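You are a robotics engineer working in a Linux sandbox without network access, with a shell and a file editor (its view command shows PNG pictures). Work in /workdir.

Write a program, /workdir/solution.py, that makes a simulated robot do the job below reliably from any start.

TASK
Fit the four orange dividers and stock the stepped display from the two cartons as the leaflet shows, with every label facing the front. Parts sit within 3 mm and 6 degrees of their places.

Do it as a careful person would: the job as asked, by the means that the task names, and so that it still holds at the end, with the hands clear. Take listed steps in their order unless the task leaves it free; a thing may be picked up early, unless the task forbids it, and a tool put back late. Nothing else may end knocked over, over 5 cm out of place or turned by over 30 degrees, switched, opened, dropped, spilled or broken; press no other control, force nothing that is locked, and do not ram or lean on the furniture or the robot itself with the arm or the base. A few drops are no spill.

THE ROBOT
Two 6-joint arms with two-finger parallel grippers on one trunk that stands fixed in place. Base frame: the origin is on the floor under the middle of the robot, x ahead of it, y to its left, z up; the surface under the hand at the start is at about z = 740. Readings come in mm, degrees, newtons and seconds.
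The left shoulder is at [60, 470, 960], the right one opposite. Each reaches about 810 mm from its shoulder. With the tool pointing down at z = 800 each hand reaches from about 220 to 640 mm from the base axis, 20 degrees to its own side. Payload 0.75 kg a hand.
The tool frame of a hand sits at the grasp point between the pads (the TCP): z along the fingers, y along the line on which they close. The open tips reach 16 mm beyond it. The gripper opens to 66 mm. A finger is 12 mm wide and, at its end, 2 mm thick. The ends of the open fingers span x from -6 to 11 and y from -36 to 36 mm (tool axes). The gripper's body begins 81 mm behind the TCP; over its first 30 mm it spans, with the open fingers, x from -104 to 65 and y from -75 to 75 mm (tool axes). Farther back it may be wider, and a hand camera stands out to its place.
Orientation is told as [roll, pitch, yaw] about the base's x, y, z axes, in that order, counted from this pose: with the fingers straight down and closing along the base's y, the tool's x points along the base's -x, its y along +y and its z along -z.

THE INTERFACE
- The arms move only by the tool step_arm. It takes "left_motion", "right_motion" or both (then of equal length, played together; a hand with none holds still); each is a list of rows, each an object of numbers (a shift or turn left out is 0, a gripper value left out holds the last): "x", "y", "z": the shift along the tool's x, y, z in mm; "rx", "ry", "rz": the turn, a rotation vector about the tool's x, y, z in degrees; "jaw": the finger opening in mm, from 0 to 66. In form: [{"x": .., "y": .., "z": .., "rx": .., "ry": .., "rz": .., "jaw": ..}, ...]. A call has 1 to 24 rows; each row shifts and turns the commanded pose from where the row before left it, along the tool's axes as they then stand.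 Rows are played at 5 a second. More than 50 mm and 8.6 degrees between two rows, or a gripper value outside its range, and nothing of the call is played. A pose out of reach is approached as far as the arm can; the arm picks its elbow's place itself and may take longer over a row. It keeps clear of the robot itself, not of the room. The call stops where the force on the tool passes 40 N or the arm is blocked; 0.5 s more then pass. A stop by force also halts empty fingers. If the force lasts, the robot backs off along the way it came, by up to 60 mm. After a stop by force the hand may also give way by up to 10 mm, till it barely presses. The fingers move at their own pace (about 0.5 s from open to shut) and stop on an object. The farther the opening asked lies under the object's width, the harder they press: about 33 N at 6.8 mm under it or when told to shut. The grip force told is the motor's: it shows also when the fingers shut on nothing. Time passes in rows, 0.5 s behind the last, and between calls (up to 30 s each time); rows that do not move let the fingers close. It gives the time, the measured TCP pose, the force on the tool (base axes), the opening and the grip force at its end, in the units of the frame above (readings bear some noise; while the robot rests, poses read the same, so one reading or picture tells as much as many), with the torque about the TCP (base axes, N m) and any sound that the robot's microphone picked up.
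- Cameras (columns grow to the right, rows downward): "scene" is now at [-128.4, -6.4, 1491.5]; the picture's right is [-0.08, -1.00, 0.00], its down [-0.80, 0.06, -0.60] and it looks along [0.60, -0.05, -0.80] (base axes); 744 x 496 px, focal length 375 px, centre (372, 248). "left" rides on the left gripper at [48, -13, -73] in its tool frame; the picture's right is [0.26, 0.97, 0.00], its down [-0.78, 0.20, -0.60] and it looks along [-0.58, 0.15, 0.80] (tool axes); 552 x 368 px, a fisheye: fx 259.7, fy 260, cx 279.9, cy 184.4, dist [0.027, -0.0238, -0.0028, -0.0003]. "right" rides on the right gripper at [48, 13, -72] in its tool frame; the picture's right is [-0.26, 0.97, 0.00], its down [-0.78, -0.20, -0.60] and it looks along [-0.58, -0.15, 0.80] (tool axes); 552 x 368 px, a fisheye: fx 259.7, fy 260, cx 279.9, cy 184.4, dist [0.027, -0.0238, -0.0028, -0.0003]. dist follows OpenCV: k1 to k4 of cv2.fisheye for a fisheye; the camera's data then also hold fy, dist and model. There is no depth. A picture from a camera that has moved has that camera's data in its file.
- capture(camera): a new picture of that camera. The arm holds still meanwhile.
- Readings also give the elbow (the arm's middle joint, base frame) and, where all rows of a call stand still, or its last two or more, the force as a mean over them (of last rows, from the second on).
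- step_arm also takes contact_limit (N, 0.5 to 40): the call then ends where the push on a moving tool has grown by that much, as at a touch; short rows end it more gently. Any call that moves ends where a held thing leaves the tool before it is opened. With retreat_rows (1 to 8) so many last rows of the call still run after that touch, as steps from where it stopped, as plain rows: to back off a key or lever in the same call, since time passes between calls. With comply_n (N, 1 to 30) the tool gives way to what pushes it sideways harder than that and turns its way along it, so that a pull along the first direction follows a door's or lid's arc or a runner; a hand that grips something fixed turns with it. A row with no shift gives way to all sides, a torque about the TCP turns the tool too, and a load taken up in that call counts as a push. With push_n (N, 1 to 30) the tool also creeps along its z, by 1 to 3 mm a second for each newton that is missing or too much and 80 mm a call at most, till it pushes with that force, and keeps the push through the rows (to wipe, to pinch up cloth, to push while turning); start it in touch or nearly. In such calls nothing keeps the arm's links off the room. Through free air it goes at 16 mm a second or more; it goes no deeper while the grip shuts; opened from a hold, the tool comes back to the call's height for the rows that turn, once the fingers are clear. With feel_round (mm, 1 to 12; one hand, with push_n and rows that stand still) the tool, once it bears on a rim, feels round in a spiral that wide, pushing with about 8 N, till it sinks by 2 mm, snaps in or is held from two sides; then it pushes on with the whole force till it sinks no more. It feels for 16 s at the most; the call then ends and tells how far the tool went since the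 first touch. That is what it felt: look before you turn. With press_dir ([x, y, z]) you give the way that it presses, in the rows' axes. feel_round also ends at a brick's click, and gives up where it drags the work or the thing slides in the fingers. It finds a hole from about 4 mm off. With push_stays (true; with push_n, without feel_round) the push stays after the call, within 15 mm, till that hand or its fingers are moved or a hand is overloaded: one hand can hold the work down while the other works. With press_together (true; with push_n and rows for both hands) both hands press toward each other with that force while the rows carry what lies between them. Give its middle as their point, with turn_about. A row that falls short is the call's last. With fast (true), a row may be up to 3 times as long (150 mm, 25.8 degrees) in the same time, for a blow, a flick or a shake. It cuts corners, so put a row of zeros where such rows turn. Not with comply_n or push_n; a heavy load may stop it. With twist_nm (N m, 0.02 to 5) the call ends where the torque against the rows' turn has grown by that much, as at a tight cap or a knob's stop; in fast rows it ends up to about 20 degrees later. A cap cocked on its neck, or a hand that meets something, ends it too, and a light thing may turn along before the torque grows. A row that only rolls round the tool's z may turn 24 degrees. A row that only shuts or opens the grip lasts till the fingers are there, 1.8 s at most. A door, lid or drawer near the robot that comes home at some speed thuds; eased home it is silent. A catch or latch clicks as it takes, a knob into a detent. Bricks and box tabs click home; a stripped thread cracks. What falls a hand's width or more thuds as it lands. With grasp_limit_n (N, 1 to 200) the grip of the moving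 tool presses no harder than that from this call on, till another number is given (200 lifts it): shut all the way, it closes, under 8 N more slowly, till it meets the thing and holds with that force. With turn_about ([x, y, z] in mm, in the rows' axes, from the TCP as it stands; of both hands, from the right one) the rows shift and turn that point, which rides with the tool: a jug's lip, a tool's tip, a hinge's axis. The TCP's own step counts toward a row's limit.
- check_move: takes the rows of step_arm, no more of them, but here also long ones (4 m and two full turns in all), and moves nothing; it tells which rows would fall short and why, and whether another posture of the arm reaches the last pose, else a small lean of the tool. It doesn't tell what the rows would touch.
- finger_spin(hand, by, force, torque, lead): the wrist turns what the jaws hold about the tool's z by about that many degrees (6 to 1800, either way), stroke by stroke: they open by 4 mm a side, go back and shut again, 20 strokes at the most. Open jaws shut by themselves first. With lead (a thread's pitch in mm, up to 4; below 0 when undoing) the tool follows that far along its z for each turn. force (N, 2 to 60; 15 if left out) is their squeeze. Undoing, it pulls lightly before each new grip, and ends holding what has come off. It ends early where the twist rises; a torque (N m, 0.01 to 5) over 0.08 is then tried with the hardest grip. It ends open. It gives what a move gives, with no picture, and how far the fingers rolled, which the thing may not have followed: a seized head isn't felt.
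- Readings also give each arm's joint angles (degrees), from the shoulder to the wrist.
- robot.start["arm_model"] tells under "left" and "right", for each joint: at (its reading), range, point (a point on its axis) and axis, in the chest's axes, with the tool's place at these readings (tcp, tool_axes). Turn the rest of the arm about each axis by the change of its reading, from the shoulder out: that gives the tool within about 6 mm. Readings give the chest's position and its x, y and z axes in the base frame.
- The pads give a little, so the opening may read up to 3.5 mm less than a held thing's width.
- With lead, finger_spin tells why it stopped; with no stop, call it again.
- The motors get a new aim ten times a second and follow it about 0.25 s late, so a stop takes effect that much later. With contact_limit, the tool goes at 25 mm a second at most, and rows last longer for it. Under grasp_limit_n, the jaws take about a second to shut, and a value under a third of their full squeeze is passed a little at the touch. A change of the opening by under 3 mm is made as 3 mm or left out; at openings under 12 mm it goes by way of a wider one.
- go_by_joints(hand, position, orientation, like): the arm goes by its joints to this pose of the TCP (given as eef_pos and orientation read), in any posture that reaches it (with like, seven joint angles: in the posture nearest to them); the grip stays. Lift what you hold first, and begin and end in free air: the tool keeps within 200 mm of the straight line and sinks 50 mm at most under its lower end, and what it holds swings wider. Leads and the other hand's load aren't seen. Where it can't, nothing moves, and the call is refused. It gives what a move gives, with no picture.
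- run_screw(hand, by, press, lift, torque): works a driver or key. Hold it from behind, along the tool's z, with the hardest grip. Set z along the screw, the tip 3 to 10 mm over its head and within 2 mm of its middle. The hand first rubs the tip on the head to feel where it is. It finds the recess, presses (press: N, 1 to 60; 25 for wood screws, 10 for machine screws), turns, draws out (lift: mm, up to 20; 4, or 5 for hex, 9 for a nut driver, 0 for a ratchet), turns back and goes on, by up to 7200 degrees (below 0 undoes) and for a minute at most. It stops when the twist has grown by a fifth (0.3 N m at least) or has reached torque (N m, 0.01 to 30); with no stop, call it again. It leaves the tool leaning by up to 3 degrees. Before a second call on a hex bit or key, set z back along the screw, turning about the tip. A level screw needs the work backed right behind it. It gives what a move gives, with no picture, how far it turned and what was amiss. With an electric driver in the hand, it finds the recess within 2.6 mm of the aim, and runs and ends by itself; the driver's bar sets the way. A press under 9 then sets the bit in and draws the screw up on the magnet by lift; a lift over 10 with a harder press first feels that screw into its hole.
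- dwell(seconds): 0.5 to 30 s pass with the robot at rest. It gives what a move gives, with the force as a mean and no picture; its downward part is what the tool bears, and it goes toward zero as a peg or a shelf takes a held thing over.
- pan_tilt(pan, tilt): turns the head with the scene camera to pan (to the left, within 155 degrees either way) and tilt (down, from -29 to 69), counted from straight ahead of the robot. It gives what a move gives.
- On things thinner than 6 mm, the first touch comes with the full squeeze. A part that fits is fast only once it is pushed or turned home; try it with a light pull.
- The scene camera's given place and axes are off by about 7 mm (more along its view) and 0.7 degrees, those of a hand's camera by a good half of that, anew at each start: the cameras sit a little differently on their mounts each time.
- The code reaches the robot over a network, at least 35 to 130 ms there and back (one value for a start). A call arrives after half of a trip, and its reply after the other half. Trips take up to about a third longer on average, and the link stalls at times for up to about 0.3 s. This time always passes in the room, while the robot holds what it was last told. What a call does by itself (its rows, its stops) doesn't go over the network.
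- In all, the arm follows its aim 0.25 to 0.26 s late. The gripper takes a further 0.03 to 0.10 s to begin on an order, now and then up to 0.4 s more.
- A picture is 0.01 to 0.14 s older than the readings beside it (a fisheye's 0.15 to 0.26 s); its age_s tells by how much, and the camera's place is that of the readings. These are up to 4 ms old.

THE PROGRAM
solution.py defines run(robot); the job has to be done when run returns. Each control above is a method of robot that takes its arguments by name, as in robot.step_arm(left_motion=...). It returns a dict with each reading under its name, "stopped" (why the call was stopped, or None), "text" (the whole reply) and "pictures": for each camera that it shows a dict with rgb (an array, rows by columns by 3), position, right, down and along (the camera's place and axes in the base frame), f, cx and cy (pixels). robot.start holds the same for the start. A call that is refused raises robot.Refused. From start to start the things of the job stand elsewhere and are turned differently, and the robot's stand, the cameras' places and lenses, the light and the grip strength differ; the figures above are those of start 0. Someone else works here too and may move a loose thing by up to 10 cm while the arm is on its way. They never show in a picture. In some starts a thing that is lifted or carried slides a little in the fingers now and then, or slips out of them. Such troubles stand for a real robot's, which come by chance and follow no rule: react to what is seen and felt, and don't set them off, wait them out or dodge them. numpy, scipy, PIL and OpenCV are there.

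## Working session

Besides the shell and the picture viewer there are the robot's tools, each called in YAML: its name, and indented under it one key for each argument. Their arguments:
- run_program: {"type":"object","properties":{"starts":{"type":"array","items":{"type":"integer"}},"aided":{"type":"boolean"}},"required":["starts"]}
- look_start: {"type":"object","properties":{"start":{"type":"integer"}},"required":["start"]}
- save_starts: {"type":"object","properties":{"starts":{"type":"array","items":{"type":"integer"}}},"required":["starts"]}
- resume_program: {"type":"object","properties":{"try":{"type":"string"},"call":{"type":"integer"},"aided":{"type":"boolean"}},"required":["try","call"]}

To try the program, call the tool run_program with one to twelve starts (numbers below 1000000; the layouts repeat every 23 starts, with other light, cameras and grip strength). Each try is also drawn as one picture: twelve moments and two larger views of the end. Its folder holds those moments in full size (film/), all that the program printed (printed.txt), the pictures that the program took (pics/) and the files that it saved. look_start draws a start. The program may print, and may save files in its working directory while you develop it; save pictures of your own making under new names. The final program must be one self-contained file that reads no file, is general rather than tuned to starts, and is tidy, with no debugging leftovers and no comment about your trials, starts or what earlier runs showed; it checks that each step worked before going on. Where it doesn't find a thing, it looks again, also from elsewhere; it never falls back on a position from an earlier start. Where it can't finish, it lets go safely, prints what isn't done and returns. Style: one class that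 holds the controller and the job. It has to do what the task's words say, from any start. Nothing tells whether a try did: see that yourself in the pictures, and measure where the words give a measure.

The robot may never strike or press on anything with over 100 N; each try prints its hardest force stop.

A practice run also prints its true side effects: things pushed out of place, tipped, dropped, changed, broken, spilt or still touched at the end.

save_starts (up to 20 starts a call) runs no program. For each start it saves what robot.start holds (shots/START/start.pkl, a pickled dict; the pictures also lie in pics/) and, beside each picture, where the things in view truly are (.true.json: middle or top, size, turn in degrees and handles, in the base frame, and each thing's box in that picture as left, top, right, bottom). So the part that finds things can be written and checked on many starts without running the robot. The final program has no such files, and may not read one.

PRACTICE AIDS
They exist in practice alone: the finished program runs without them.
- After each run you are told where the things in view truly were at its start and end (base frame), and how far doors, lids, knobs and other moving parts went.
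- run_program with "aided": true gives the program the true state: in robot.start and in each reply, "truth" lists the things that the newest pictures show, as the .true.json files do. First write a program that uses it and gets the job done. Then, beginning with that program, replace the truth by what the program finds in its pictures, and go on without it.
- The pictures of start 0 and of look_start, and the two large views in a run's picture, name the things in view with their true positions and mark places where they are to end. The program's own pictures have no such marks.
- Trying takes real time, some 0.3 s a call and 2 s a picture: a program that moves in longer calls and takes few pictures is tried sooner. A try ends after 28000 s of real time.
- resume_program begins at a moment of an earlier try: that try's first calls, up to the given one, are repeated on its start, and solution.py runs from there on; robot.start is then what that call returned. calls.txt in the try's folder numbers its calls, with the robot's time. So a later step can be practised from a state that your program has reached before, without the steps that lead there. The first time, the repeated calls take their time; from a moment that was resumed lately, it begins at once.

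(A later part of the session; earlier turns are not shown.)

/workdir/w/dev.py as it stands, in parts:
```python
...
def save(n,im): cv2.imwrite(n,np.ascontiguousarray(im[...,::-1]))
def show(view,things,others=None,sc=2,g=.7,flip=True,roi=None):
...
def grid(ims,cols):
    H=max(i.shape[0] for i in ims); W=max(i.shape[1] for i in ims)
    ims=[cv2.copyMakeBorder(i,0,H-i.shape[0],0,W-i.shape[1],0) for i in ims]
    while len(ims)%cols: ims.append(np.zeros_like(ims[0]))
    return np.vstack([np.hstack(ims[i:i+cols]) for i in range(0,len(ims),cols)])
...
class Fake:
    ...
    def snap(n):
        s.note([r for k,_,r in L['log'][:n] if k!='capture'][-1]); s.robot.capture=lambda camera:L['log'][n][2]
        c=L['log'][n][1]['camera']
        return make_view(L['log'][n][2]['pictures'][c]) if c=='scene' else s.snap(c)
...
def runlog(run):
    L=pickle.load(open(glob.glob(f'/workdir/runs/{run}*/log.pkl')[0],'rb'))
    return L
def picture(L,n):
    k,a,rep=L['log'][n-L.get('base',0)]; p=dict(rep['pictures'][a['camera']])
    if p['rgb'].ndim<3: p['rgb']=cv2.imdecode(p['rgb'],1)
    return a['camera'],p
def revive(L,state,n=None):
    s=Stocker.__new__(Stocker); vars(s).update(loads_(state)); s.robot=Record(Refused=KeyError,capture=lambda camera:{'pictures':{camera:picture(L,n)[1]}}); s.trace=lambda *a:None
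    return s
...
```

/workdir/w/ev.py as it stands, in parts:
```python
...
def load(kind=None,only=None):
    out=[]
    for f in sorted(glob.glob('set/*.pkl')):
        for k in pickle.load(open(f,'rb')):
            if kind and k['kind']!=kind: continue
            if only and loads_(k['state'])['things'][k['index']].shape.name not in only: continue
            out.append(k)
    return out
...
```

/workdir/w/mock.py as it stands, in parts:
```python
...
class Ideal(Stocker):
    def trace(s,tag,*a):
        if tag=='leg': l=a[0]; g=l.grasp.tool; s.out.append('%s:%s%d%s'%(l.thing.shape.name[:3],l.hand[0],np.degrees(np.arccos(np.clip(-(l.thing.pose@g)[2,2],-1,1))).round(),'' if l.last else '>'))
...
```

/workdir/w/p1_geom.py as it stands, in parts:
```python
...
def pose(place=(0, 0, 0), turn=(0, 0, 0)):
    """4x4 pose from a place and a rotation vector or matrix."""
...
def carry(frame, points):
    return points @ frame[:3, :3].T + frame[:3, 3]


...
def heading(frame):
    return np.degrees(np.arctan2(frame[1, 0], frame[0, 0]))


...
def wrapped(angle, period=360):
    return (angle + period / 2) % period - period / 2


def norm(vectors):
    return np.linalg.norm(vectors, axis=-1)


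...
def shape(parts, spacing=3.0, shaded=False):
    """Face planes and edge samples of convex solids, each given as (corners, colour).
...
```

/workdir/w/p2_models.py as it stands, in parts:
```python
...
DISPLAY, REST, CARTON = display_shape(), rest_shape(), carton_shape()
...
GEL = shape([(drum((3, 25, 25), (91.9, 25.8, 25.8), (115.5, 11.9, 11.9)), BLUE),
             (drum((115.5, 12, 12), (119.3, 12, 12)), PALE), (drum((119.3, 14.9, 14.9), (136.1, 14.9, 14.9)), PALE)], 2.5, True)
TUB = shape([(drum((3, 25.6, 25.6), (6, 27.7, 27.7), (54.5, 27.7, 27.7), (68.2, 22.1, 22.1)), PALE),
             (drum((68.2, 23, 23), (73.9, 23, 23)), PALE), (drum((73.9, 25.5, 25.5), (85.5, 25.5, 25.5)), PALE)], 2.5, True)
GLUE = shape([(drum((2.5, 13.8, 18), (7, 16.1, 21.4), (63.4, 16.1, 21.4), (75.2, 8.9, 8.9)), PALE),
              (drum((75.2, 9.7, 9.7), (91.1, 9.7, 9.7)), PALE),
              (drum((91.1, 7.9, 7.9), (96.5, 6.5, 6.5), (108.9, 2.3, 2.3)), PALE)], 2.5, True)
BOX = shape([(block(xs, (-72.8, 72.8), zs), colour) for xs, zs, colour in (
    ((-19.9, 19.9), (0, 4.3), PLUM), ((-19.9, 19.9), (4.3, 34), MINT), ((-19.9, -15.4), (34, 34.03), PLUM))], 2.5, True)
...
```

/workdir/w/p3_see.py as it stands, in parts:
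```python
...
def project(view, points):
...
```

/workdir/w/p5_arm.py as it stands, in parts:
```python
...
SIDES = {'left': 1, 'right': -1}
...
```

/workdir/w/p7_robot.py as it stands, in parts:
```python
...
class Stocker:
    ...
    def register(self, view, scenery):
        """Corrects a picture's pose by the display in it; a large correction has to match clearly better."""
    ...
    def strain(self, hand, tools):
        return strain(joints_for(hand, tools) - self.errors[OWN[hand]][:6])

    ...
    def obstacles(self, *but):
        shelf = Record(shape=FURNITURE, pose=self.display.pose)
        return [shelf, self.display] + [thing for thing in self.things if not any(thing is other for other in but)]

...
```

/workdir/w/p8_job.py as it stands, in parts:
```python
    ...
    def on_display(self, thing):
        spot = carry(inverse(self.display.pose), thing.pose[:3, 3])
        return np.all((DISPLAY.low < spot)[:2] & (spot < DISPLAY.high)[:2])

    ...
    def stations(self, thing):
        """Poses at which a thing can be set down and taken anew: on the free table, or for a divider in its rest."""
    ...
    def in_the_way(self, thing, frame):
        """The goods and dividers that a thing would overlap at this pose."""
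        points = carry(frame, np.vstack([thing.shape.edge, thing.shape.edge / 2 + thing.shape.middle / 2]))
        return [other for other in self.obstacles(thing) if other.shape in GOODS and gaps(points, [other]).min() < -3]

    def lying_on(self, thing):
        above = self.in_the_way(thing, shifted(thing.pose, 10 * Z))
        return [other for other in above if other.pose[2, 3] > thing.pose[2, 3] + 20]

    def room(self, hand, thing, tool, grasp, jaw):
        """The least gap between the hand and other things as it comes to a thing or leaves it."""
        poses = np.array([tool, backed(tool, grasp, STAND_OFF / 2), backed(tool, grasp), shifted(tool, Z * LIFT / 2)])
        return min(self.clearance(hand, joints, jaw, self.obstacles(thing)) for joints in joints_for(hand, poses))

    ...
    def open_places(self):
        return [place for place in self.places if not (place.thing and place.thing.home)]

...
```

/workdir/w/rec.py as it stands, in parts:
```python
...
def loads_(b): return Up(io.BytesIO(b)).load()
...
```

```bash
cd /workdir/w; head -62 ../runs/028_start230/trace.txt | cut -c1-140 | sed -n 1,48p
```

```text
#4 survey box [ 555. -380.  740.] box [569. 383. 740.] talc [622. 461. 744.] talc [663. 376. 744.] gel [ 561. -427.  744.] can [ 631. -326. 
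#58 survey box [ 551. -393.  741.] box [568. 373. 741.] talc [619. 452. 745.] talc [660. 366. 745.] gel [ 558. -438.  745.] can [ 627. -338.
   #74 look divider True m 0.76 l 0.00  
#74 leg divider left pitch 60 az 0 [-26.12   0.    39.  ] to [648.  32. 786.] True 3.1 t 452
   #79 look divider True m 0.70 l 0.00  
     reach [ 2.6 -0.4 -0.3]
     reach [-0.8  0.7  1.1]
   #84 held jaw 3.0 first moved [ 0.   0.1 -0.  -0.1  0.   0.3] lean 1.6 
   #88 held jaw 3.0 m 0.64 l 0.00 moved [ 0.7 -1.6  0.7  0.3  0.1  0. ] lean 1.0 
   #90 held jaw 3.0 m 0.61 l 0.00 moved [-0.3  0.6 -0.4  0.2 -0.  -0. ] lean 0.1 
     hop [ -1.2   0.4 -10.1] [-0.1  0.4 -0.1]
     seat [-5.   0.7 -9.7]
     hop [-0.7  0.2 -9. ] [-0.6  0.3  0.1]
     seat [-1.1  1.3 -7.6]
     hop [-0.5 -0.2 -9. ] [-0.1  0.1 -0.2]
     seat [-0.4  0.   0.6]
   #98 held jaw 3.0 m 0.60 l 0.00 moved [ 0.2 -0.2 -0.8  0.   0.1  0.3] lean 0.5 
   #103 look divider True m 0.68 l 0.00  OFF [ 0.2  0.  -0.3 -0.6]
   #107 look divider True m 0.77 l 0.00  
#107 leg divider right pitch 35 az 0 [-8.03  0.   43.47] to [ 648. -126.  786.] True 0.8 t 546
   #112 look divider True m 0.73 l 0.00  
     reach [1.2 0.5 0.6]
   #116 held jaw 3.0 first moved [-0.   0.1 -0.   0.   0.   0.4] lean 0.5 
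   #119 held jaw 3.0 m 0.55 l 0.00 moved [-0.   2.   0.5  0.3  0.2 -0.5] lean 0.6 
   #121 held jaw 3.0 m 0.72 l 0.00 moved [ 8.7 -0.5 14.8  0.5 86.7 -0.4] lean 86.7 
     hop [ 17.  -21.5 -10.3] [-0.  -0.2 -2.3]
     hop [ 16.8 -24.   -9.9] [-0.2 -0.3 -2.8]
     seat [ 16.6 -24.4  -0.9]
   #127 held jaw 3.0 m 0.48 l 0.00 moved [ 0.6 -0.5 -0.7 -0.2 -0.   0.3] lean 43.2 
   #134 look divider False m 0.20 l 0.00  
   #137 look divider False m 0.22 l 0.00  
   #140 look divider False m 0.33 l 0.00  
Looking again: the divider is not where it was.
#142 survey box [ 552. -399.  741.] box [569. 373. 741.] talc [619. 452. 745.] talc [661. 366. 745.] gel [ 558. -438.  745.] can [ 627. -338
   #158 look divider True m 0.74 l 0.00  
#158 leg divider right pitch 45 az 0 [-9.9  0.  41.9] to [ 648. -126.  786.] True 0.9 t 802
   #161 look divider False m 0.14 l 0.00  
Looking again: the divider is not where it was.
#164 survey box [568. 372. 741.] box [ 555. -399.  741.] talc [620. 452. 745.] talc [661. 366. 745.] gel [ 558. -439.  745.] can [ 640. -427
   #180 look divider True m 0.52 l 0.00  
#180 leg divider right pitch 45 az 0 [-9.9  0.  41.9] to [ 648. -126.  786.] True 1.0 t 917
   #183 look divider False m 0.17 l 0.00  
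Looking again: the divider is not where it was.
#186 survey box [ 551. -400.  741.] box [571. 371. 741.] talc [619. 452. 745.] talc [661. 366. 745.] gel [ 557. -438.  745.] can [ 627. -338
   #202 look divider True m 0.75 l 0.00  
#202 leg divider right pitch 45 az 0 [-9.9  0.  41.9] to [ 648. -126.  786.] True 0.9 t 1036
   #205 look divider False m 0.14 l 0.00  
Looking again: the divider is not where it was.
```

```bash
cd /workdir/w; head -75 ../runs/028_start238/trace.txt | cut -c1-140
```

```text
#4 survey box [ 616. -395.  740.] box [604. 383. 740.] talc [675. 450. 744.] talc [698. 359. 744.] gel [ 606. -452.  744.] can [ 707. -390. 
#57 survey box [ 619. -399.  740.] box [622. 395. 740.] talc [695. 454. 744.] talc [710. 360. 744.] gel [ 607. -448.  744.] can [ 717. -393.
   #73 look divider True m 0.73 l 0.00  
#73 leg divider left pitch 60 az -0 [-33.12   0.    39.  ] to [657.  31. 785.] True 3.6 t 416
   #77 look divider True m 0.60 l 0.00  
     reach [1.9 1.6 0. ]
     reach [1.5 1.3 0.7]
   #82 held jaw 2.9 first moved [-0.  0. -0. -0.  0.  0.] lean 0.9 
   #86 held jaw 2.9 m 0.53 l 0.00 moved [ 0.5 -1.5  0.8  0.1  0.1 -0.3] lean 0.9 
   #88 held jaw 2.9 m 0.47 l 0.00 moved [-0.2  2.3 -0.6  0.2  0.1 -0.2] lean 0.5 
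     hop [ -3.1  -0.7 -11.7] [ 0.   0.5 -0.2]
     hop [ -0.7  -0.5 -11.1] [-0.5  0.5  0.1]
     hop [  0.5   2.4 -12.9] [0.3 0.4 0.1]
     seat [3.6 6.8 0.1]
   #94 held jaw 2.9 m 0.44 l 0.00 moved [ 0.1 -2.1  0.3 -0.1 -0.2  0.1] lean 0.6 
   #99 look divider True m 0.55 l 0.00  OFF [-2.2 -3.7  1.1  1.1]
#99 leg divider left pitch 62 az -2 [-39.36   0.32  38.57] to [657.  31. 785.] True 6.9 t 484
   #102 look divider True m 0.56 l 0.00  OFF [ 3.3 -4.8  6.2  4.4]
     reach [41.3  5.4  8.7]
     reach [38.3  5.5  8.5]
     reach [35.4  4.3  7.6]
     reach [34.2  3.3  6.2]
Looking again: the fingers closed to 0.0 mm on the divider.
#113 survey box [ 619. -399.  740.] box [617. 394. 740.] talc [694. 453. 744.] talc [710. 360. 744.] gel [ 607. -448.  744.] can [ 716. -393
   #129 look divider True m 0.74 l 0.00  
#129 leg divider left pitch 60 az -0 [-33.12   0.    39.  ] to [657.  31. 785.] True 4.0 t 611
   #133 look divider True m 0.58 l 0.00  
     reach [1.5 1.4 0.1]
   #137 held jaw 2.9 first moved [-0.  -0.  -0.   0.   0.   0.1] lean 1.2 
   #141 held jaw 2.9 m 0.58 l 0.00 moved [ 0.   0.7  0.8  0.4  0.1 -0.3] lean 1.3 
   #143 held jaw 2.9 m 0.48 l 0.00 moved [ 0.1 -1.6 -0.3  0.1 -0.  -0.2] lean 0.1 
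     hop [ -2.    5.3 -18.4] [0.7 1.  0.1]
     hop [ 1.5 -0.9 -7.8] [0.  0.1 0. ]
     seat [ 0.4 -0.1  0.2]
   #148 held jaw 2.9 m 0.54 l 0.00 moved [ 0.1 -0.6 -0.4 -0.   0.   0.1] lean 0.4 
   #153 look divider True m 0.67 l 0.00  OFF [ 0.1 -0.1 -0.6 -0.4]
   #157 look divider True m 0.72 l 0.00  
#157 leg divider right pitch 35 az -0 [-8.03  0.   43.47] to [ 656. -127.  785.] True 1.1 t 704
   #160 look divider True m 0.74 l 0.00  
     reach [ 0.1 -0.5  0.2]
   #164 held jaw 2.9 first moved [-0.   0.2 -0.   0.3  0.   0.4] lean 0.9 
   #167 held jaw 2.9 m 0.63 l 0.00 moved [0.  1.6 0.1 0.  0.  0. ] lean 0.8 
   #169 held jaw 2.9 m 0.55 l 0.00 moved [-0.1  0.1  0.3  0.2  0.1 -0.2] lean 0.3 
     hop [ -3.7  -1.3 -13.3] [-0.2  1.2 -0.2]
     hop [ 1.2 -0.  -7.5] [-0.2  0.4 -0.2]
     seat [ 0.3 -0.8 -1.9]
   #174 held jaw 2.9 m 0.29 l 0.00 moved [ 0.2 -2.4  0.6 -0.4 -0.2 -0.3] lean 0.7 
   #179 look divider True m 0.82 l 0.00  OFF [ 0.4  0.1 -0.5  0.4]
   #181 look divider True m 0.82 l 0.00  
#181 leg divider left pitch 35 az -0 [-8.03  0.   43.47] to [569.  31. 751.] True 2.1 t 794
   #185 look divider True m 0.77 l 0.00  
     reach [0. 1. 1.]
   #189 held jaw 2.9 first moved [ 0.  -0.2  0.  -0.1 -0.   0.3] lean 1.0 
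   #193 held jaw 2.9 m 0.61 l 0.00 moved [ 0.1 -1.   0.4 -0.2 -0.1  0.3] lean 0.6 
   #195 held jaw 2.9 m 0.59 l 0.00 moved [-0.  -0.1 -0.1 -0.  -0.1  0.1] lean 0.2 
     hop [ -0.3   1.3 -11. ] [0.2 0.2 0.2]
     hop [ 0.4  0.5 -9.2] [0.3 0.3 0.1]
     seat [ 0.2  2.3 -8.5]
     hop [ -0.5   1.1 -10.4] [0.2 0.4 0.1]
     seat [ -1.4   2.6 -10.2]
     hop [ 0.6 -0.6 -5.2] [ 0.4  0.1 -0.1]
     seat [-0.2  0.4 -0. ]
   #204 held jaw 2.9 m 0.51 l 0.00 moved [-0.4 -0.1 -0.1 -0.1  0.2  0.1] lean 0.1 
   #209 look divider True m 0.73 l 0.00  OFF [ 0.3  0.3 -0.5 -0.9]
   #212 look divider False m 0.33 l 0.00  
   #215 look divider False m 0.42 l 0.00  
   #217 look divider False m 0.33 l 0.00  
Looking again: the divider is not where it was.
#220 survey box [ 616. -405.  740.] box [619. 392. 740.] talc [694. 453. 744.] talc [711. 360. 744.] gel [ 607. -448.  744.] can [ 717. -393
   #237 look divider False m 0.29 l 0.00  
   #242 look divider False m 0.39 l 0.00  
   #245 look divider False m 0.30 l 0.00  
Looking again: the divider is not where it was.
#248 survey box [ 625. -394.  740.] box [618. 392. 740.] talc [694. 453. 744.] talc [710. 360. 744.] gel [ 608. -448.  744.] can [ 717. -393
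   #265 look divider False m 0.26 l 0.00  
```

```bash
cd /workdir/w; export OMP_NUM_THREADS=1 OPENBLAS_NUM_THREADS=1; python3 see.py 028_start238 "(86,88,94,99,102,174)" 150; cp a.png b.png; python3 see.py 028_start230 "(119,121,127,134,158,161)" 150
```

```text
Traceback (most recent call last):
  File "/workdir/w/see.py", line 22, in <module>
    s,t,got=replay(L,k); f=got.found; ims.append(draw(s,t,got,240/size,size,'%d %s m%.2f l%.2f'%(k['n'],k['kind'],f.match,getattr(f,'label',0))))
            ~~~~~~^^^^^
  File "/workdir/w/see.py", line 12, in replay
    try: got.ok=s.look(k['hand'],t,*k['args']) if k['kind']=='look' else s.watch_load(k['hand'],*k['args'])
                                                                         ~~~~~~~~~~~~^^^^^^^^^^^^^^^^^^^^^^
TypeError: Stocker.watch_load() takes 2 positional arguments but 3 were given
Traceback (most recent call last):
  File "/workdir/w/see.py", line 22, in <module>
    s,t,got=replay(L,k); f=got.found; ims.append(draw(s,t,got,240/size,size,'%d %s m%.2f l%.2f'%(k['n'],k['kind'],f.match,getattr(f,'label',0))))
            ~~~~~~^^^^^
  File "/workdir/w/see.py", line 12, in replay
    try: got.ok=s.look(k['hand'],t,*k['args']) if k['kind']=='look' else s.watch_load(k['hand'],*k['args'])
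                                                                         ~~~~~~~~~~~~^^^^^^^^^^^^^^^^^^^^^^
TypeError: Stocker.watch_load() takes 2 positional arguments but 3 were given
```

View /workdir/w/b.png

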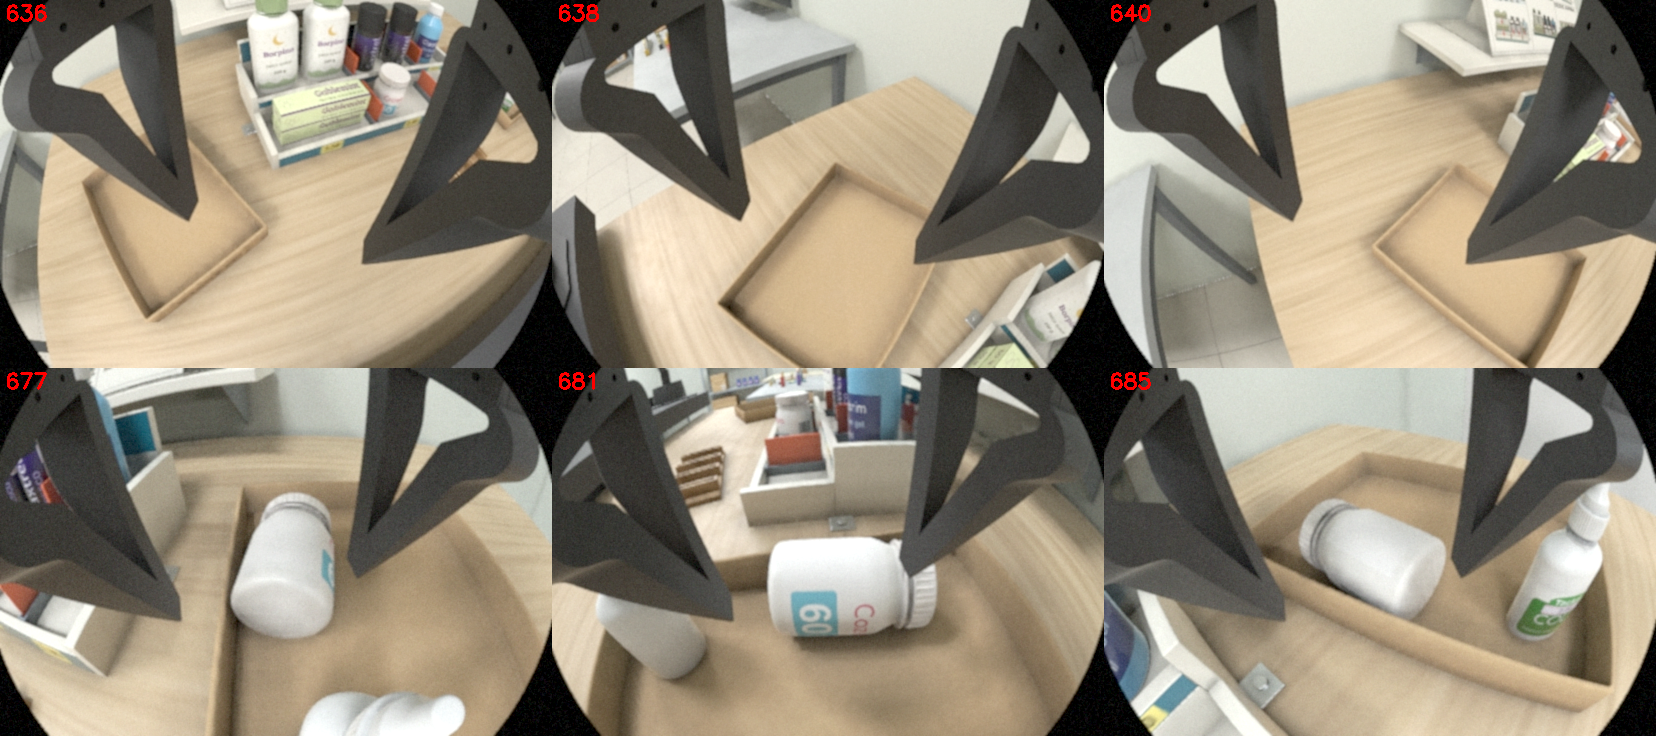

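View /workdir/w/a.png

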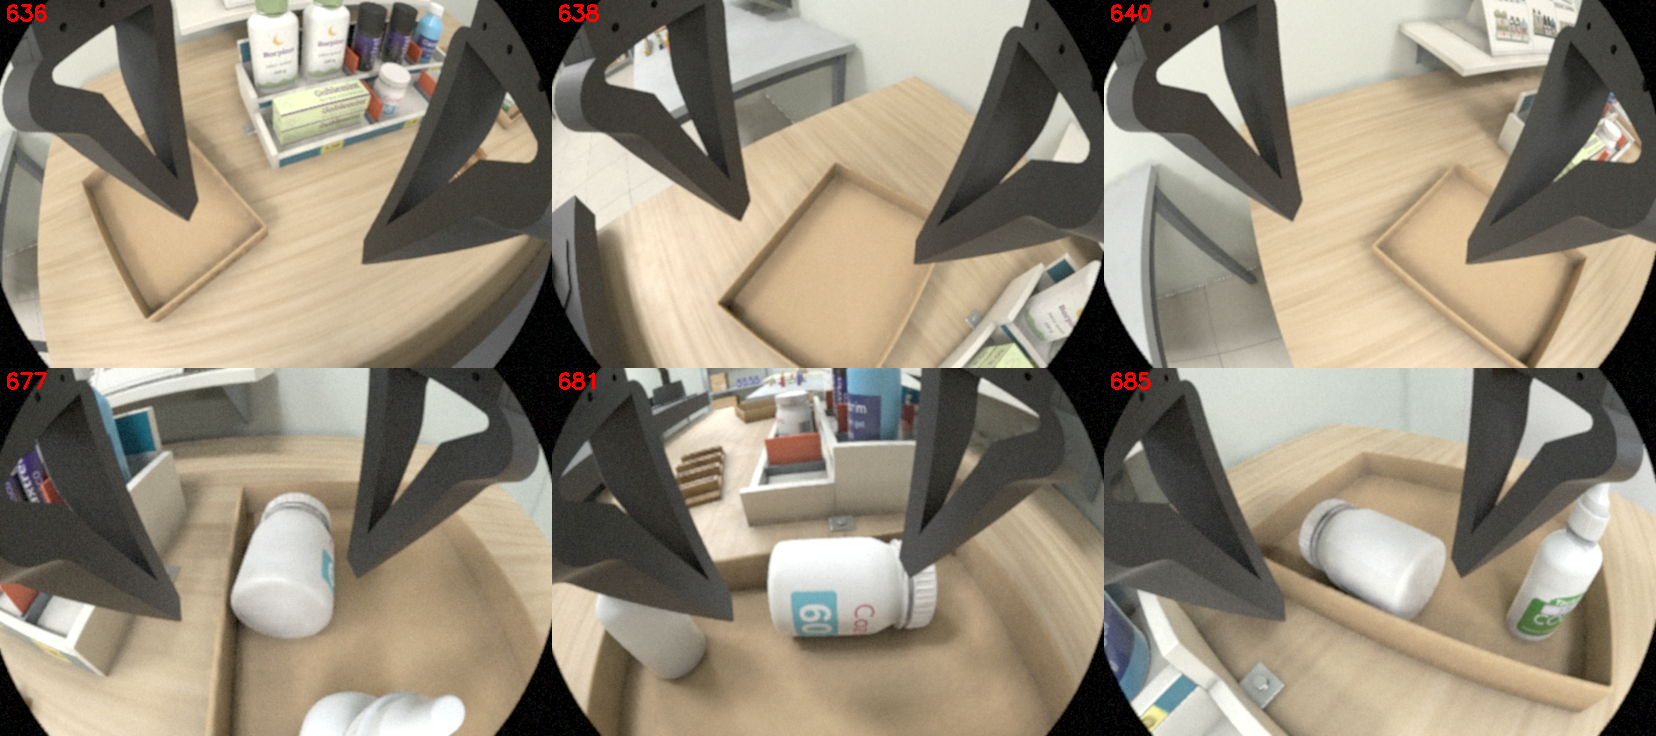

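```bash
cd /workdir/w; export OMP_NUM_THREADS=1 OPENBLAS_NUM_THREADS=1; sed -i "s/s.watch_load(k\['hand'\],\*k\['args'\])/s.watch_load(k['hand'])/" see.py; python3 see.py 028_start238 "(88,94,99)" 110 >/dev/null && cp a.png b.png && python3 see.py 028_start230 "(119,121,127)" 110 > /dev/null && python3 -c "
import cv2,numpy as np; cv2.imwrite('a.png',np.vstack([cv2.imread('b.png'),cv2.imread('a.png')]))"
```

```text
Traceback (most recent call last):
  File "/workdir/w/see.py", line 22, in <module>
    s,t,got=replay(L,k); f=got.found; ims.append(draw(s,t,got,240/size,size,'%d %s m%.2f l%.2f'%(k['n'],k['kind'],f.match,getattr(f,'label',0))))
                           ^^^^^^^^^
AttributeError: 'Record' object has no attribute 'found'
```

```bash
cd /workdir/w; export OMP_NUM_THREADS=1 OPENBLAS_NUM_THREADS=1; cat > see2.py <<'E'
# see2.py size RUN "(n,..)" [RUN "(n,..)"] : pictures with the stored result drawn
from dev import *
size=int(sys.argv[1]); ims=[]
for run,want in zip(sys.argv[2::2],sys.argv[3::2]):
    L=runlog(run)
    for k in L['looks']:
        if k['n'] in eval(want):
            s=revive(L,k['state'],k['n']); t=s.things[k['index']]; v=s.snap(k['hand']); t.pose=k['after']
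            if s.on_display(t): s.register(v,s.obstacles())
            c=project(v,carry(t.pose,t.shape.middle)); x=int(np.clip(c[0]-size,0,552-2*size)); y=int(np.clip(c[1]-size,0,368-2*size))
            im=show(v,[t,s.display] if os.environ.get('D','1')=='1' else [],s.obstacles()+v.blockers,230/size,roi=(x,y,x+2*size,y+2*size)); cv2.putText(im,'%s %d'%(run[-3:],k['n']),(4,16),0,.55,(255,255,0),2); ims.append(im)
save('a.png',grid(ims,min(3,len(ims))))
E
python3 see2.py 110 028_start238 "(88,94,99)" 028_start230 "(119,121,127)"
```

```text
(no output)
```

View /workdir/w/a.png

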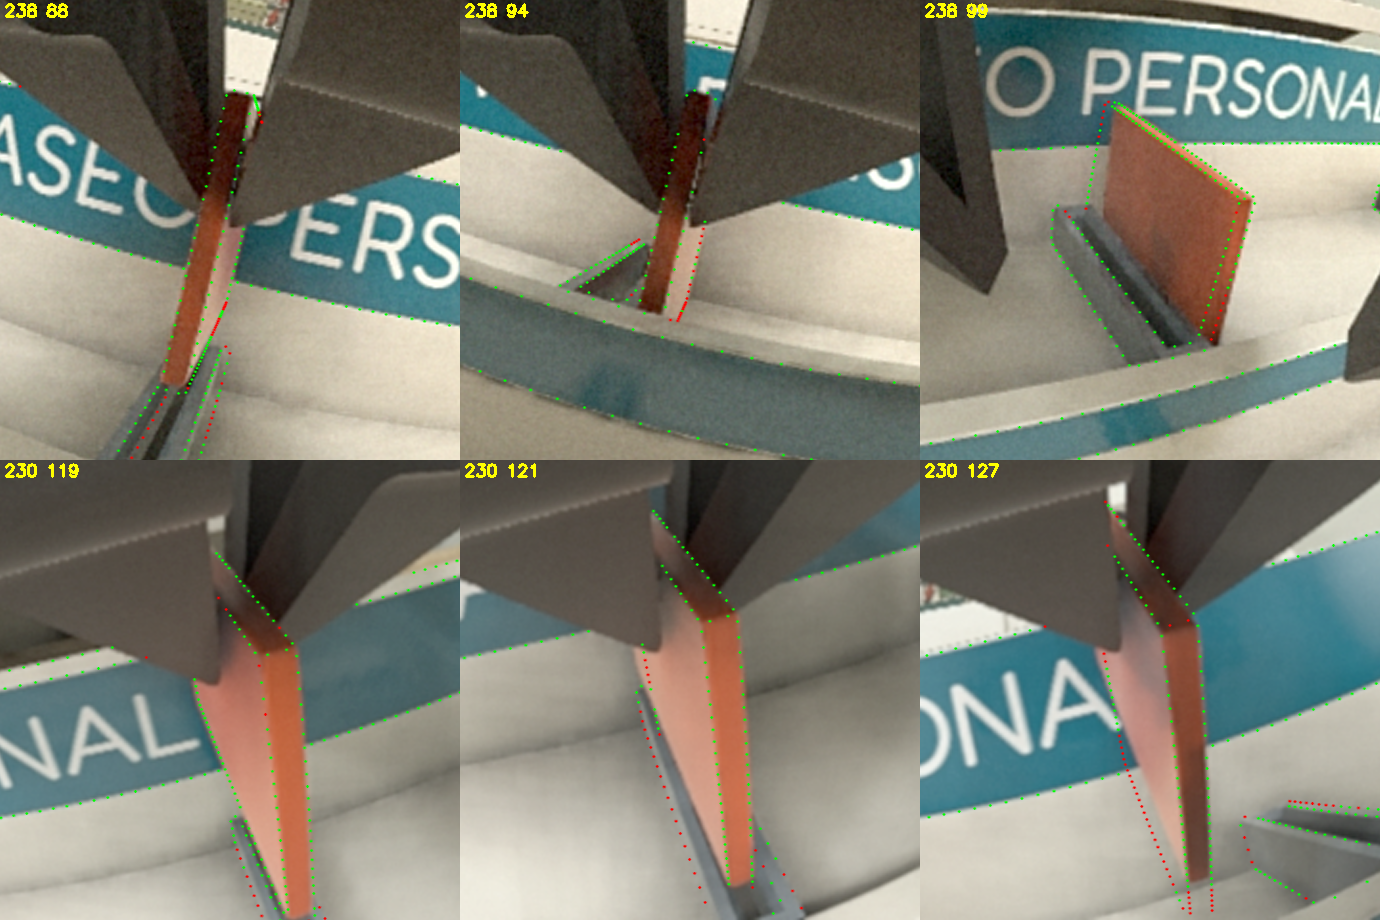

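```bash
cd /workdir/w; export OMP_NUM_THREADS=1 OPENBLAS_NUM_THREADS=1; grep -n 'survey\|leg\|Looking\|False' ../runs/028_start248/trace.txt | sed 's/box \[[^]]*\]//g; s/divi \[[^]]*\]//g' | cut -c1-150 | sed -n 14,48p; for r in 240 241; do grep -B9 -A3 'cannot be' ../runs/028_start$r/trace.txt | grep -v hop | cut -c1-150; done; python3 - <<'E'
from dev import *
L=runlog('028_start248'); ks=[k['n'] for k in L['looks'] if k['kind']=='look' and loads_(k['state'])['things'][k['index']].shape is TUB]; print(ks)
E
```

```text
134:#317 leg gel right pitch 35 az 20 [ 0.  0. 78.] to [ 651. -121.  785.] True 0.5 t 1145
146:#342 leg talc left pitch 35 az -30 [ -2.98   1.72 161.91] to [651. 130. 785.] True 0.4 t 1230
159:#369 leg talc left pitch 24 az -20 [ -2.29   0.83 162.48] to [651. 219. 785.] True 0.2 t 1295
171:#392 leg toothpaste left pitch 14 az -90 [-4.4  0.  36. ] to [564. 174. 751.] True 3.0 t 1352
181:#416 leg toothpaste left pitch 14 az -90 [-4.4  0.  36. ] to [564. 174. 784.] True 1.0 t 1412
197:Looking again: the left arm stopped: stopped in row 4 (left hand): the held thing left the tool; the commanded pose is now the measured one.
198:#431 survey   toot [568. 465. 744.] tub [ 562. -302.  744.] tub [ 475. -388.  744.] glue [ 477. -300.  744.] 
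200:#448 leg toothpaste left pitch 18 az -93 [-4.4  0.  36. ] to [564. 174. 784.] True 1.0 t 1524
216:Looking again: the left arm stopped: stopped in row 6 (left hand): the held thing left the tool; the commanded pose is now the measured one.
217:#462 survey   toot [576. 471. 744.] tub [ 562. -301.  744.] tub [ 475. -388.  744.] glue [ 476. -299.  744.] 
219:#479 leg toothpaste left pitch 18 az -93 [-4.4  0.  36. ] to [564. 174. 784.] True 1.0 t 1625
239:#510 leg toothpaste left pitch 18 az -93 [-4.4  0.  36. ] to [564. 174. 784.] True 0.7 t 1700
258:#539 leg tub right pitch 24 az 40 [-2.18 -1.83 85.39] to [564. -34. 751.] True 0.3 t 1792
276:#568 leg tub right pitch 24 az 40 [-2.18 -1.83 85.39] to [564. -34. 751.] True 0.4 t 1871
291:#589 leg tub right pitch 24 az 40 [-2.18 -1.83 85.39] to [563. -35. 751.] True 0.4 t 1930
303:#610 leg tub right pitch 45 az 60 [-2.47 -4.29 83.95] to [564.  41. 751.] True 1.7 t 1987
319:Looking again: the right arm stopped: stopped in row 8 (right hand): the held thing left the tool; the commanded pose is now the measured one.
320:#630 survey   tub [ 471. -294.  744.] glue [533.  66. 751.] 
321:   #648 look tub False m 0.19 l 0.06  
322:   #652 look tub False m 0.28 l 0.00  
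323:   #657 look tub False m 0.21 l 0.00  
324:Looking again: the tub is not where it was.
325:#660 survey   tub [ 470. -299.  744.] glue [531.  65. 751.] 
326:   #677 look tub False m 0.26 l 0.00  
327:   #681 look tub False m 0.21 l 0.08  
328:   #686 look tub False m 0.11 l 0.35  
329:Looking again: the tub is not where it was.
330:#689 survey   tub [ 482. -295.  744.] glue [533.  66. 751.] 
331:   #706 look tub False m 0.17 l 0.10  
332:   #710 look tub False m 0.22 l 0.11  
333:   #715 look tub False m 0.18 l 0.42  
334:Looking again: the tub is not where it was.
335:#718 survey   tub [ 482. -297.  744.] glue [533.  66. 751.] 
336:   #735 look tub False m 0.26 l 0.03  
337:   #739 look tub False m 0.20 l 0.12  
   #482 held jaw 42.2 m 0.81 l 0.99 moved [-0.1  0.1 -0.  -0.  -0.   0. ] lean 0.1 
   #487 look toothpaste True m 0.90 l 0.94  OFF [-0.2 -0.4 -0.5 -0.1]
   #490 look toothpaste True m 0.77 l 0.95  
Looking again: the toothpaste cannot be brought to its place.
#492 survey box [ 487. -357.  740.] box [563. 412. 740.] toot [490. 450. 744.] tub [ 405. -394.  744.] tub [ 491. -306.  744.] glue [ 407. -304.  744.
   #509 look toothpaste True m 0.83 l 0.95  
#509 leg toothpaste left pitch 12 az 30 [ 0.  0. 28.] to [300. 150. 740.] False 3.5 t 1598
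   #457 held jaw 42.2 m 0.71 l 0.98 moved [-0.1  0.  -0.2  0.1  0.9  0.1] lean 0.9 
   #462 look toothpaste True m 0.91 l 0.94  OFF [ 0.7 -1.1 -0.6 -0.7]
   #465 look toothpaste True m 0.76 l 0.95  
Looking again: the toothpaste cannot be brought to its place.
#467 survey box [ 618. -357.  741.] box [509. 460. 741.] toot [433. 490. 745.] tub [ 612. -303.  745.] tub [ 539. -403.  745.] glue [ 529. -313.  745.
   #484 look toothpaste True m 0.78 l 0.94  
#484 leg toothpaste left pitch 0 az -130 [ 0.  0. 28.] to [350. 150. 741.] False 3.3 t 1583
[539, 542, 568, 571, 589, 591, 606, 610, 614, 648, 652, 657, 677, 681, 686, 706, 710, 715, 735, 739, 744, 940]
```

```bash
cd /workdir/w; export OMP_NUM_THREADS=1 OPENBLAS_NUM_THREADS=1; sed -n 258,310p ../runs/028_start248/trace.txt | grep -v 'hop\|reach' | cut -c1-120; python3 - <<'E'
from dev import *
L=runlog('028_start248'); ks=[k['n'] for k in L['looks'] if k['kind']=='look' and loads_(k['state'])['things'][k['index']].shape is GLUE]; print(ks)
ims=[]
for n in ks[:3]:
    c,p=picture(L,n); im=p['rgb'][::-1,::-1]; im=(np.clip(im/np.percentile(im,97)*.9,0,1)**.8*255).astype(np.uint8); cv2.putText(im,str(n),(5,20),0,.7,(255,0,0),2); ims.append(im)
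save('a.png',grid(ims,3))
for run,n in (('028_start240',490),('028_start241',465)):
    L=runlog(run); k=[k for k in L['looks'] if k['n']==n][0]; s=revive(L,k['state']); t=s.things[k['index']]; t.pose=k['after']; p=s.open_places()[0]; g=s.display.pose@p.pose
    print(s.in_the_way(t,g),s.lying_on(t),p.thing is t,t.pose[:3,3],heading(t.pose),len(s.stations(t)),[ (o.pose[:3,3].round(1),o.home) for o in s.things if o.shape is BOX],g[:3,3])
    for h in SIDES: print(h,[(round(float(s.strain(h,t.pose@x.tool)),1),round(s.room(h,t,t.pose@x.tool,x,x.width+11),1)) for x in BOX.grasps if np.isfinite(s.strain(h,t.pose@x.tool))])
E
```

```text
#539 leg tub right pitch 24 az 40 [-2.18 -1.83 85.39] to [564. -34. 751.] True 0.3 t 1792
   #542 look tub True m 0.78 l 0.73  
   #546 held jaw 54.0 first moved [-0.1  0.  -0.  -0.1 -0.   0. ] lean 0.2 
   #550 held jaw 54.0 m 0.68 l 0.63 moved [-0.3  0.3  0.2  0.1  0.   0.2] lean 0.5 
   #557 held jaw 54.0 m 0.61 l 0.64 moved [-0.1 -0.  -0.2 -0.  -0.3  0.1] lean 0.6 
   #563 held jaw 54.0 m 0.57 l 0.64 moved [ 0.  -0.1 -0.2  0.2 -0.3  0. ] lean 0.2 
   #568 look tub True m 0.61 l 0.77  OFF [ 2.7 -0.7 -0.3 -0.3]
#568 leg tub right pitch 24 az 40 [-2.18 -1.83 85.39] to [564. -34. 751.] True 0.4 t 1871
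   #571 look tub True m 0.64 l 0.56  OFF [ 2.7 -0.6 -0.5  0.1]
   #575 held jaw 54.0 first moved [ 0.   0.1  0.  -0.   0.   0. ] lean 0.1 
   #581 held jaw 54.0 m 0.65 l 0.94 moved [ 0.2 -0.4  0.5  0.1 -0.2  0.1] lean 0.2 
   #585 held jaw 54.0 m 0.65 l 0.94 moved [ 0.2  0.2 -0.3  0.1 -0.5 -0. ] lean 0.6 
   #589 look tub True m 0.64 l 0.71  OFF [ 1.1  3.3 -0.2 -0.5]
#589 leg tub right pitch 24 az 40 [-2.18 -1.83 85.39] to [563. -35. 751.] True 0.4 t 1930
   #591 look tub True m 0.65 l 0.60  OFF [ 1.4  3.6 -0.4 -0. ]
   #595 held jaw 54.0 first moved [-0.1  0.4 -0.  -0.1 -0.   0.1] lean 0.1 
   #601 held jaw 54.0 m 0.64 l 0.95 moved [ 0.1 -0.2 -0.3 -0.1 -0.6  0. ] lean 0.4 
   #606 look tub True m 0.61 l 0.76  OFF [-0.8 -0.2 -0.4 -0.4]
   #610 look tub True m 0.63 l 0.84  
#610 leg tub right pitch 45 az 60 [-2.47 -4.29 83.95] to [564.  41. 751.] True 1.7 t 1987
   #614 look tub True m 0.57 l 0.74  
   #618 held jaw 54.0 first moved [-0.1 -0.1 -0.   0.  -0.  -0. ] lean 0.1 
time: 1433.9
left_eef_pos: [314.0, 586.1, 1052.3]
left_orientation: [-0.1, 0.2, 2.2]
left_wrist_force: [-0.4, -0.3, 0.4]
[764, 768, 771, 791, 795, 799, 819, 823, 827, 848, 851, 856, 877, 880, 885]
[] [] True [485.81 449.09 741.53] -30.10725040033979 36 [(array([566.3, 124. , 750.5]), True), (array([485.8, 449.1, 741.5]), False)] [566.51 124.38 784.35]
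left [(0.0, np.float64(-1.2)), (0.1, np.float64(-1.6)), (0.1, np.float64(-1.6)), (0.2, np.float64(-1.6)), (0.2, np.float64(-1.5)), (0.5, np.float64(-1.6)), (0.6, np.float64(-1.7)), (0.1, np.float64(-1.7)), (0.1, np.float64(-1.9)), (0.2, np.float64(-1.9)), (0.3, np.float64(-1.9)), (0.4, np.float64(-1.5)), (0.5, np.float64(-1.7)), (0.7, np.float64(-1.8))]
right []
[] [] True [430.97 490.98 742.82] -24.672297533910506 72 [(array([556.8, 174.4, 751.6]), True), (array([431. , 491. , 742.8]), False)] [556.09 175.5  785.46]
left [(0.1, np.float64(-1.9)), (0.2, np.float64(-1.9)), (0.3, np.float64(-1.9)), (0.3, np.float64(-2.0)), (0.5, np.float64(-1.8)), (1.1, np.float64(-1.8)), (0.2, np.float64(-1.9)), (0.3, np.float64(-1.9)), (0.4, np.float64(-2.0)), (0.5, np.float64(-2.0)), (0.8, np.float64(-1.4)), (1.0, np.float64(-1.9))]
right []
```

View /workdir/w/a.png

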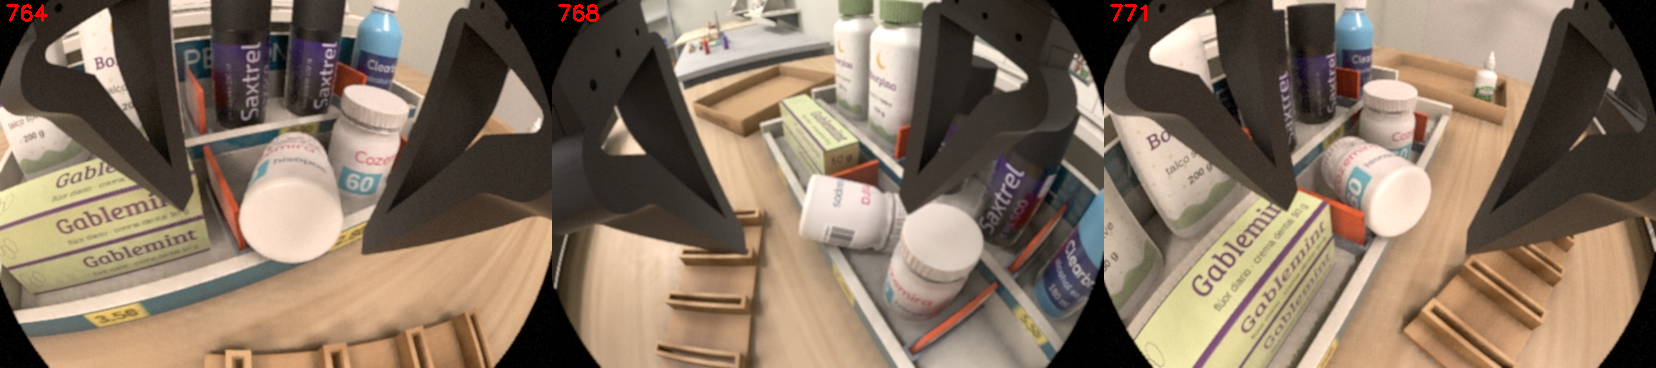

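```bash
cd /workdir/w; export OMP_NUM_THREADS=1 OPENBLAS_NUM_THREADS=1
python3 - <<'E'
import glob,re,numpy as np
n=0; ys=[]
for f in sorted(glob.glob('/workdir/runs/02[0-8]*/trace.txt')):
    for l in open(f):
        m=re.match(r'\s+#(\d+) held jaw ([\d.]+) m ([\d.]+) l [\d.-]+ moved \[(.*?)\](.*)',l)
        if m:
            v=np.array(m[4].split(),float); thin=float(m[2])<5; n+=thin
            if thin: ys.append(v[1])
            if np.abs(v[3:]).max()>(6 if thin else 9) or abs(v[2])>4.5: print(f.split('/')[3],l.strip()[:150])
print(n,np.std(ys))
E
python3 - <<'E'
from dev import *
for run in sorted(glob.glob('../runs/02[235]_*/log.pkl')):
    L=pickle.load(open(run,'rb')); ks=sorted(L['states'])
    if len(ks)<4: continue
    st=loads_(L['states'][ks[2]]); tr={}
    for k,a,r in L['log'][:ks[2]]:
        for t in r.get('truth') or []:
            if 'carton' in t['name'] or 'gel' in t['name'] or 'toothp' in t['name']: tr[t['name'],tuple(t['centre'])]=t
    out=[]
    for t in tr.values():
        if 'carton' not in t['name']: continue
        c=min((o for o in st['things'] if o.shape is CARTON),key=lambda o:norm(o.pose[:2,3]-t['centre'][:2]))
        near=[(u,min((o for o in st['things'] if o.shape in(GEL,BOX)),key=lambda o:norm(o.pose[:2,3]-u['centre'][:2]))) for u in tr.values() if 'carton' not in u['name'] and norm(np.subtract(u['centre'],t['centre'])[:2])<120]
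        e=np.mean([o.pose[:2,3]-u['centre'][:2] for u,o in near],0); out.append('%s %.1f'%((c.pose[:2,3]-t['centre'][:2]-e).round(),wrapped(heading(c.pose)-t['yaw']-90,180)))
    print(run[8:20],*out,end=' | ')
print(t['size'])
E
```

```text
020_start43 #386 held jaw 40.0 m 0.52 l 0.67 moved [-0.3 -0.9  6.   0.1 -3.5  0.3] lean 2.5 true-est [-1.7  7.4  2.3] yaw 1.0 tilt 9 z0 791
020_start43 #450 held jaw 40.0 m 0.45 l 0.67 moved [ 0.  -1.2  6.5 -0.7 -4.1  1.6] lean 4.7 true-est [-1.8  8.9  4.2] yaw 0.6 tilt 9 z0 826
020_start43 #472 held jaw 39.8 m 0.48 l 0.60 moved [-0.8 -2.1 12.6  0.4 -3.7  1.1] lean 3.4 true-est [-3.3 11.3 10.3] yaw 1.2 tilt 8 z0 785
022_start30 #496 held jaw 41.8 m 0.64 l 0.85 moved [  0.4  -0.4   1.3 -10.1   0.3   2.4] lean 10.3 true-est [-3.7 -0.7  2.5] yaw -0.2 tilt 0 z0 787
022_start35 #110 held jaw 2.7 m 0.76 l 0.00 moved [ 3.4  0.6  7.8  0.2  1.  -0.2] lean 1.5 true-est [-14.1  -3.6   3.1] yaw -0.3 tilt 1 z0 845
022_start35 #328 held jaw 47.4 m 0.38 l 0.00 moved [  9.5  -0.2  18.6  -0.3 -11.7   0.2] lean 11.6 true-est [-14.8  -5.8  -6.3] yaw 3.4 tilt 0 z0 798
022_start35 #335 held jaw 47.4 m 0.44 l 0.00 moved [ 2.3  0.2  7.   0.3 11.  -0.4] lean 5.4 true-est [-13.2  -4.9   1.9] yaw 2.4 tilt 5 z0 785
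022_start37 #687 held jaw 53.8 m 0.42 l 0.25 moved [ 7.4  0.1  9.3 -0.  -9.6  0.2] lean 9.5 true-est [-3.9  6.8  0.3] yaw 5.9 tilt 1 z0 779
022_start44 #449 held jaw 39.8 m 0.49 l 0.95 moved [ -0.   -1.    3.7 -11.   -0.2  -0.1] lean 11.3 true-est [-5.8 -2.5  1.1] yaw -0.7 tilt 9 z0 797
023_start25 #815 held jaw 41.2 m 0.41 l 0.87 moved [ 4.1 -0.   4.7  0.2  3.9 -0.9] lean 3.8 true-est [ 2.6 -1.4  6.4] yaw -0.4 tilt 1 z0 820
023_start40 #143 held jaw 2.9 m 0.52 l 0.00 moved [ 2.9  0.2  8.9 -0.3  3.6  0.6] lean 3.7 true-est [-5.3  0.1  1.3] yaw 0.3 tilt 4 z0 770
023_start40 #469 held jaw 53.8 m 0.57 l 0.68 moved [ 2.   0.5  5.5 -0.6  0.4 -1.2] lean 0.4 true-est [-3.7  1.3  0.6] yaw 1.0 tilt 0 z0 791
023_start42 #197 held jaw 47.6 m 0.42 l 0.48 moved [ 3.3 -0.1 15.4 -0.3 -2.9 -0.6] lean 3.1 true-est [-0.6 -0.4  2.4] yaw 3.2 tilt 5 z0 766
025_start118 #382 held jaw 47.5 m 0.38 l 0.57 moved [-1.8  0.8 10.4  0.1  4.6 -0.2] lean 5.3 true-est [-4.4 -1.6  5.2] yaw 2.0 tilt 0 z0 821
025_start77777 #470 held jaw 53.8 m 0.62 l 0.80 moved [ 3.4  0.3  5.2 -1.4 -0.1 -1.1] lean 0.6 true-est [-2.7  7.8  0.5] yaw 1.4 tilt 1 z0 791
028_start230 #121 held jaw 3.0 m 0.72 l 0.00 moved [ 8.7 -0.5 14.8  0.5 86.7 -0.4] lean 86.7
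028_start248 #250 held jaw 47.5 m 0.32 l 0.62 moved [ 8.9  0.  16.6  0.1  2.2 -0.4] lean 1.4
028_start248 #255 held jaw 47.5 m 0.34 l 0.65 moved [-0.7 -0.1  4.7  0.2  5.  -0.4] lean 4.8
502 0.814517084135091
022_start28/ [-2. -1.] 1.4 [-4. -6.] 0.3 | 022_start30/ [-3. -3.] 2.1 [-0.  2.] 4.6 | 022_start34/ [-6.  4.] 3.3 [ 0. -2.] -2.9 | 022_start35/ [-6. -0.] 1.5 [-1. -2.] 2.4 | 022_start37/ [-2. -2.] 1.8 [-1. -1.] 2.0 | 022_start41/ [-1. -4.] 2.1 [-0. -3.] 5.7 | 022_start44/ [-7. -2.] 0.3 [ 2. -2.] 1.5 | 023_start25/ [-2. -3.] 1.9 [-2.  5.] -0.1 | 023_start29/ [-9. -3.] 2.3 [-1.  4.] -1.3 | 023_start31/ [-3. -2.] 4.1 [-2. -1.] 3.3 | 023_start33/ [-4. -5.] 1.6 [ 0. -9.] -1.4 | 023_start36/ [-5.  0.] 1.4 [-4. -5.] -6.4 | 023_start38/ [ 2. -1.] -1.7 [-4.  2.] 2.8 | 023_start40/ [ 1. -7.] -0.8 [-2. -1.] 2.7 | 023_start42/ [0. 3.] 1.0 [ 1. -3.] 3.7 | 025_start116 [-0. -4.] 2.9 [-4.  7.] 1.6 | 025_start117 [-1. -3.] 0.9 [-2.  4.] 0.3 | 025_start118 [-7.  3.] -0.3 [ 5. -0.] 1.1 | 025_start119 [-6.  5.] -0.5 [-5. -3.] 1.5 | 025_start124 [-1.  2.] 3.4 [-6.  1.] 3.2 | 025_start131 [-2. -2.] 2.3 [6. 1.] -0.8 | 025_start137 [-1. -4.] -0.1 [-1.  2.] 3.5 | 025_start777 [-3. -1.] 0.7 [-4.  3.] -0.6 | [200.0, 270.0, 35.0]
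```

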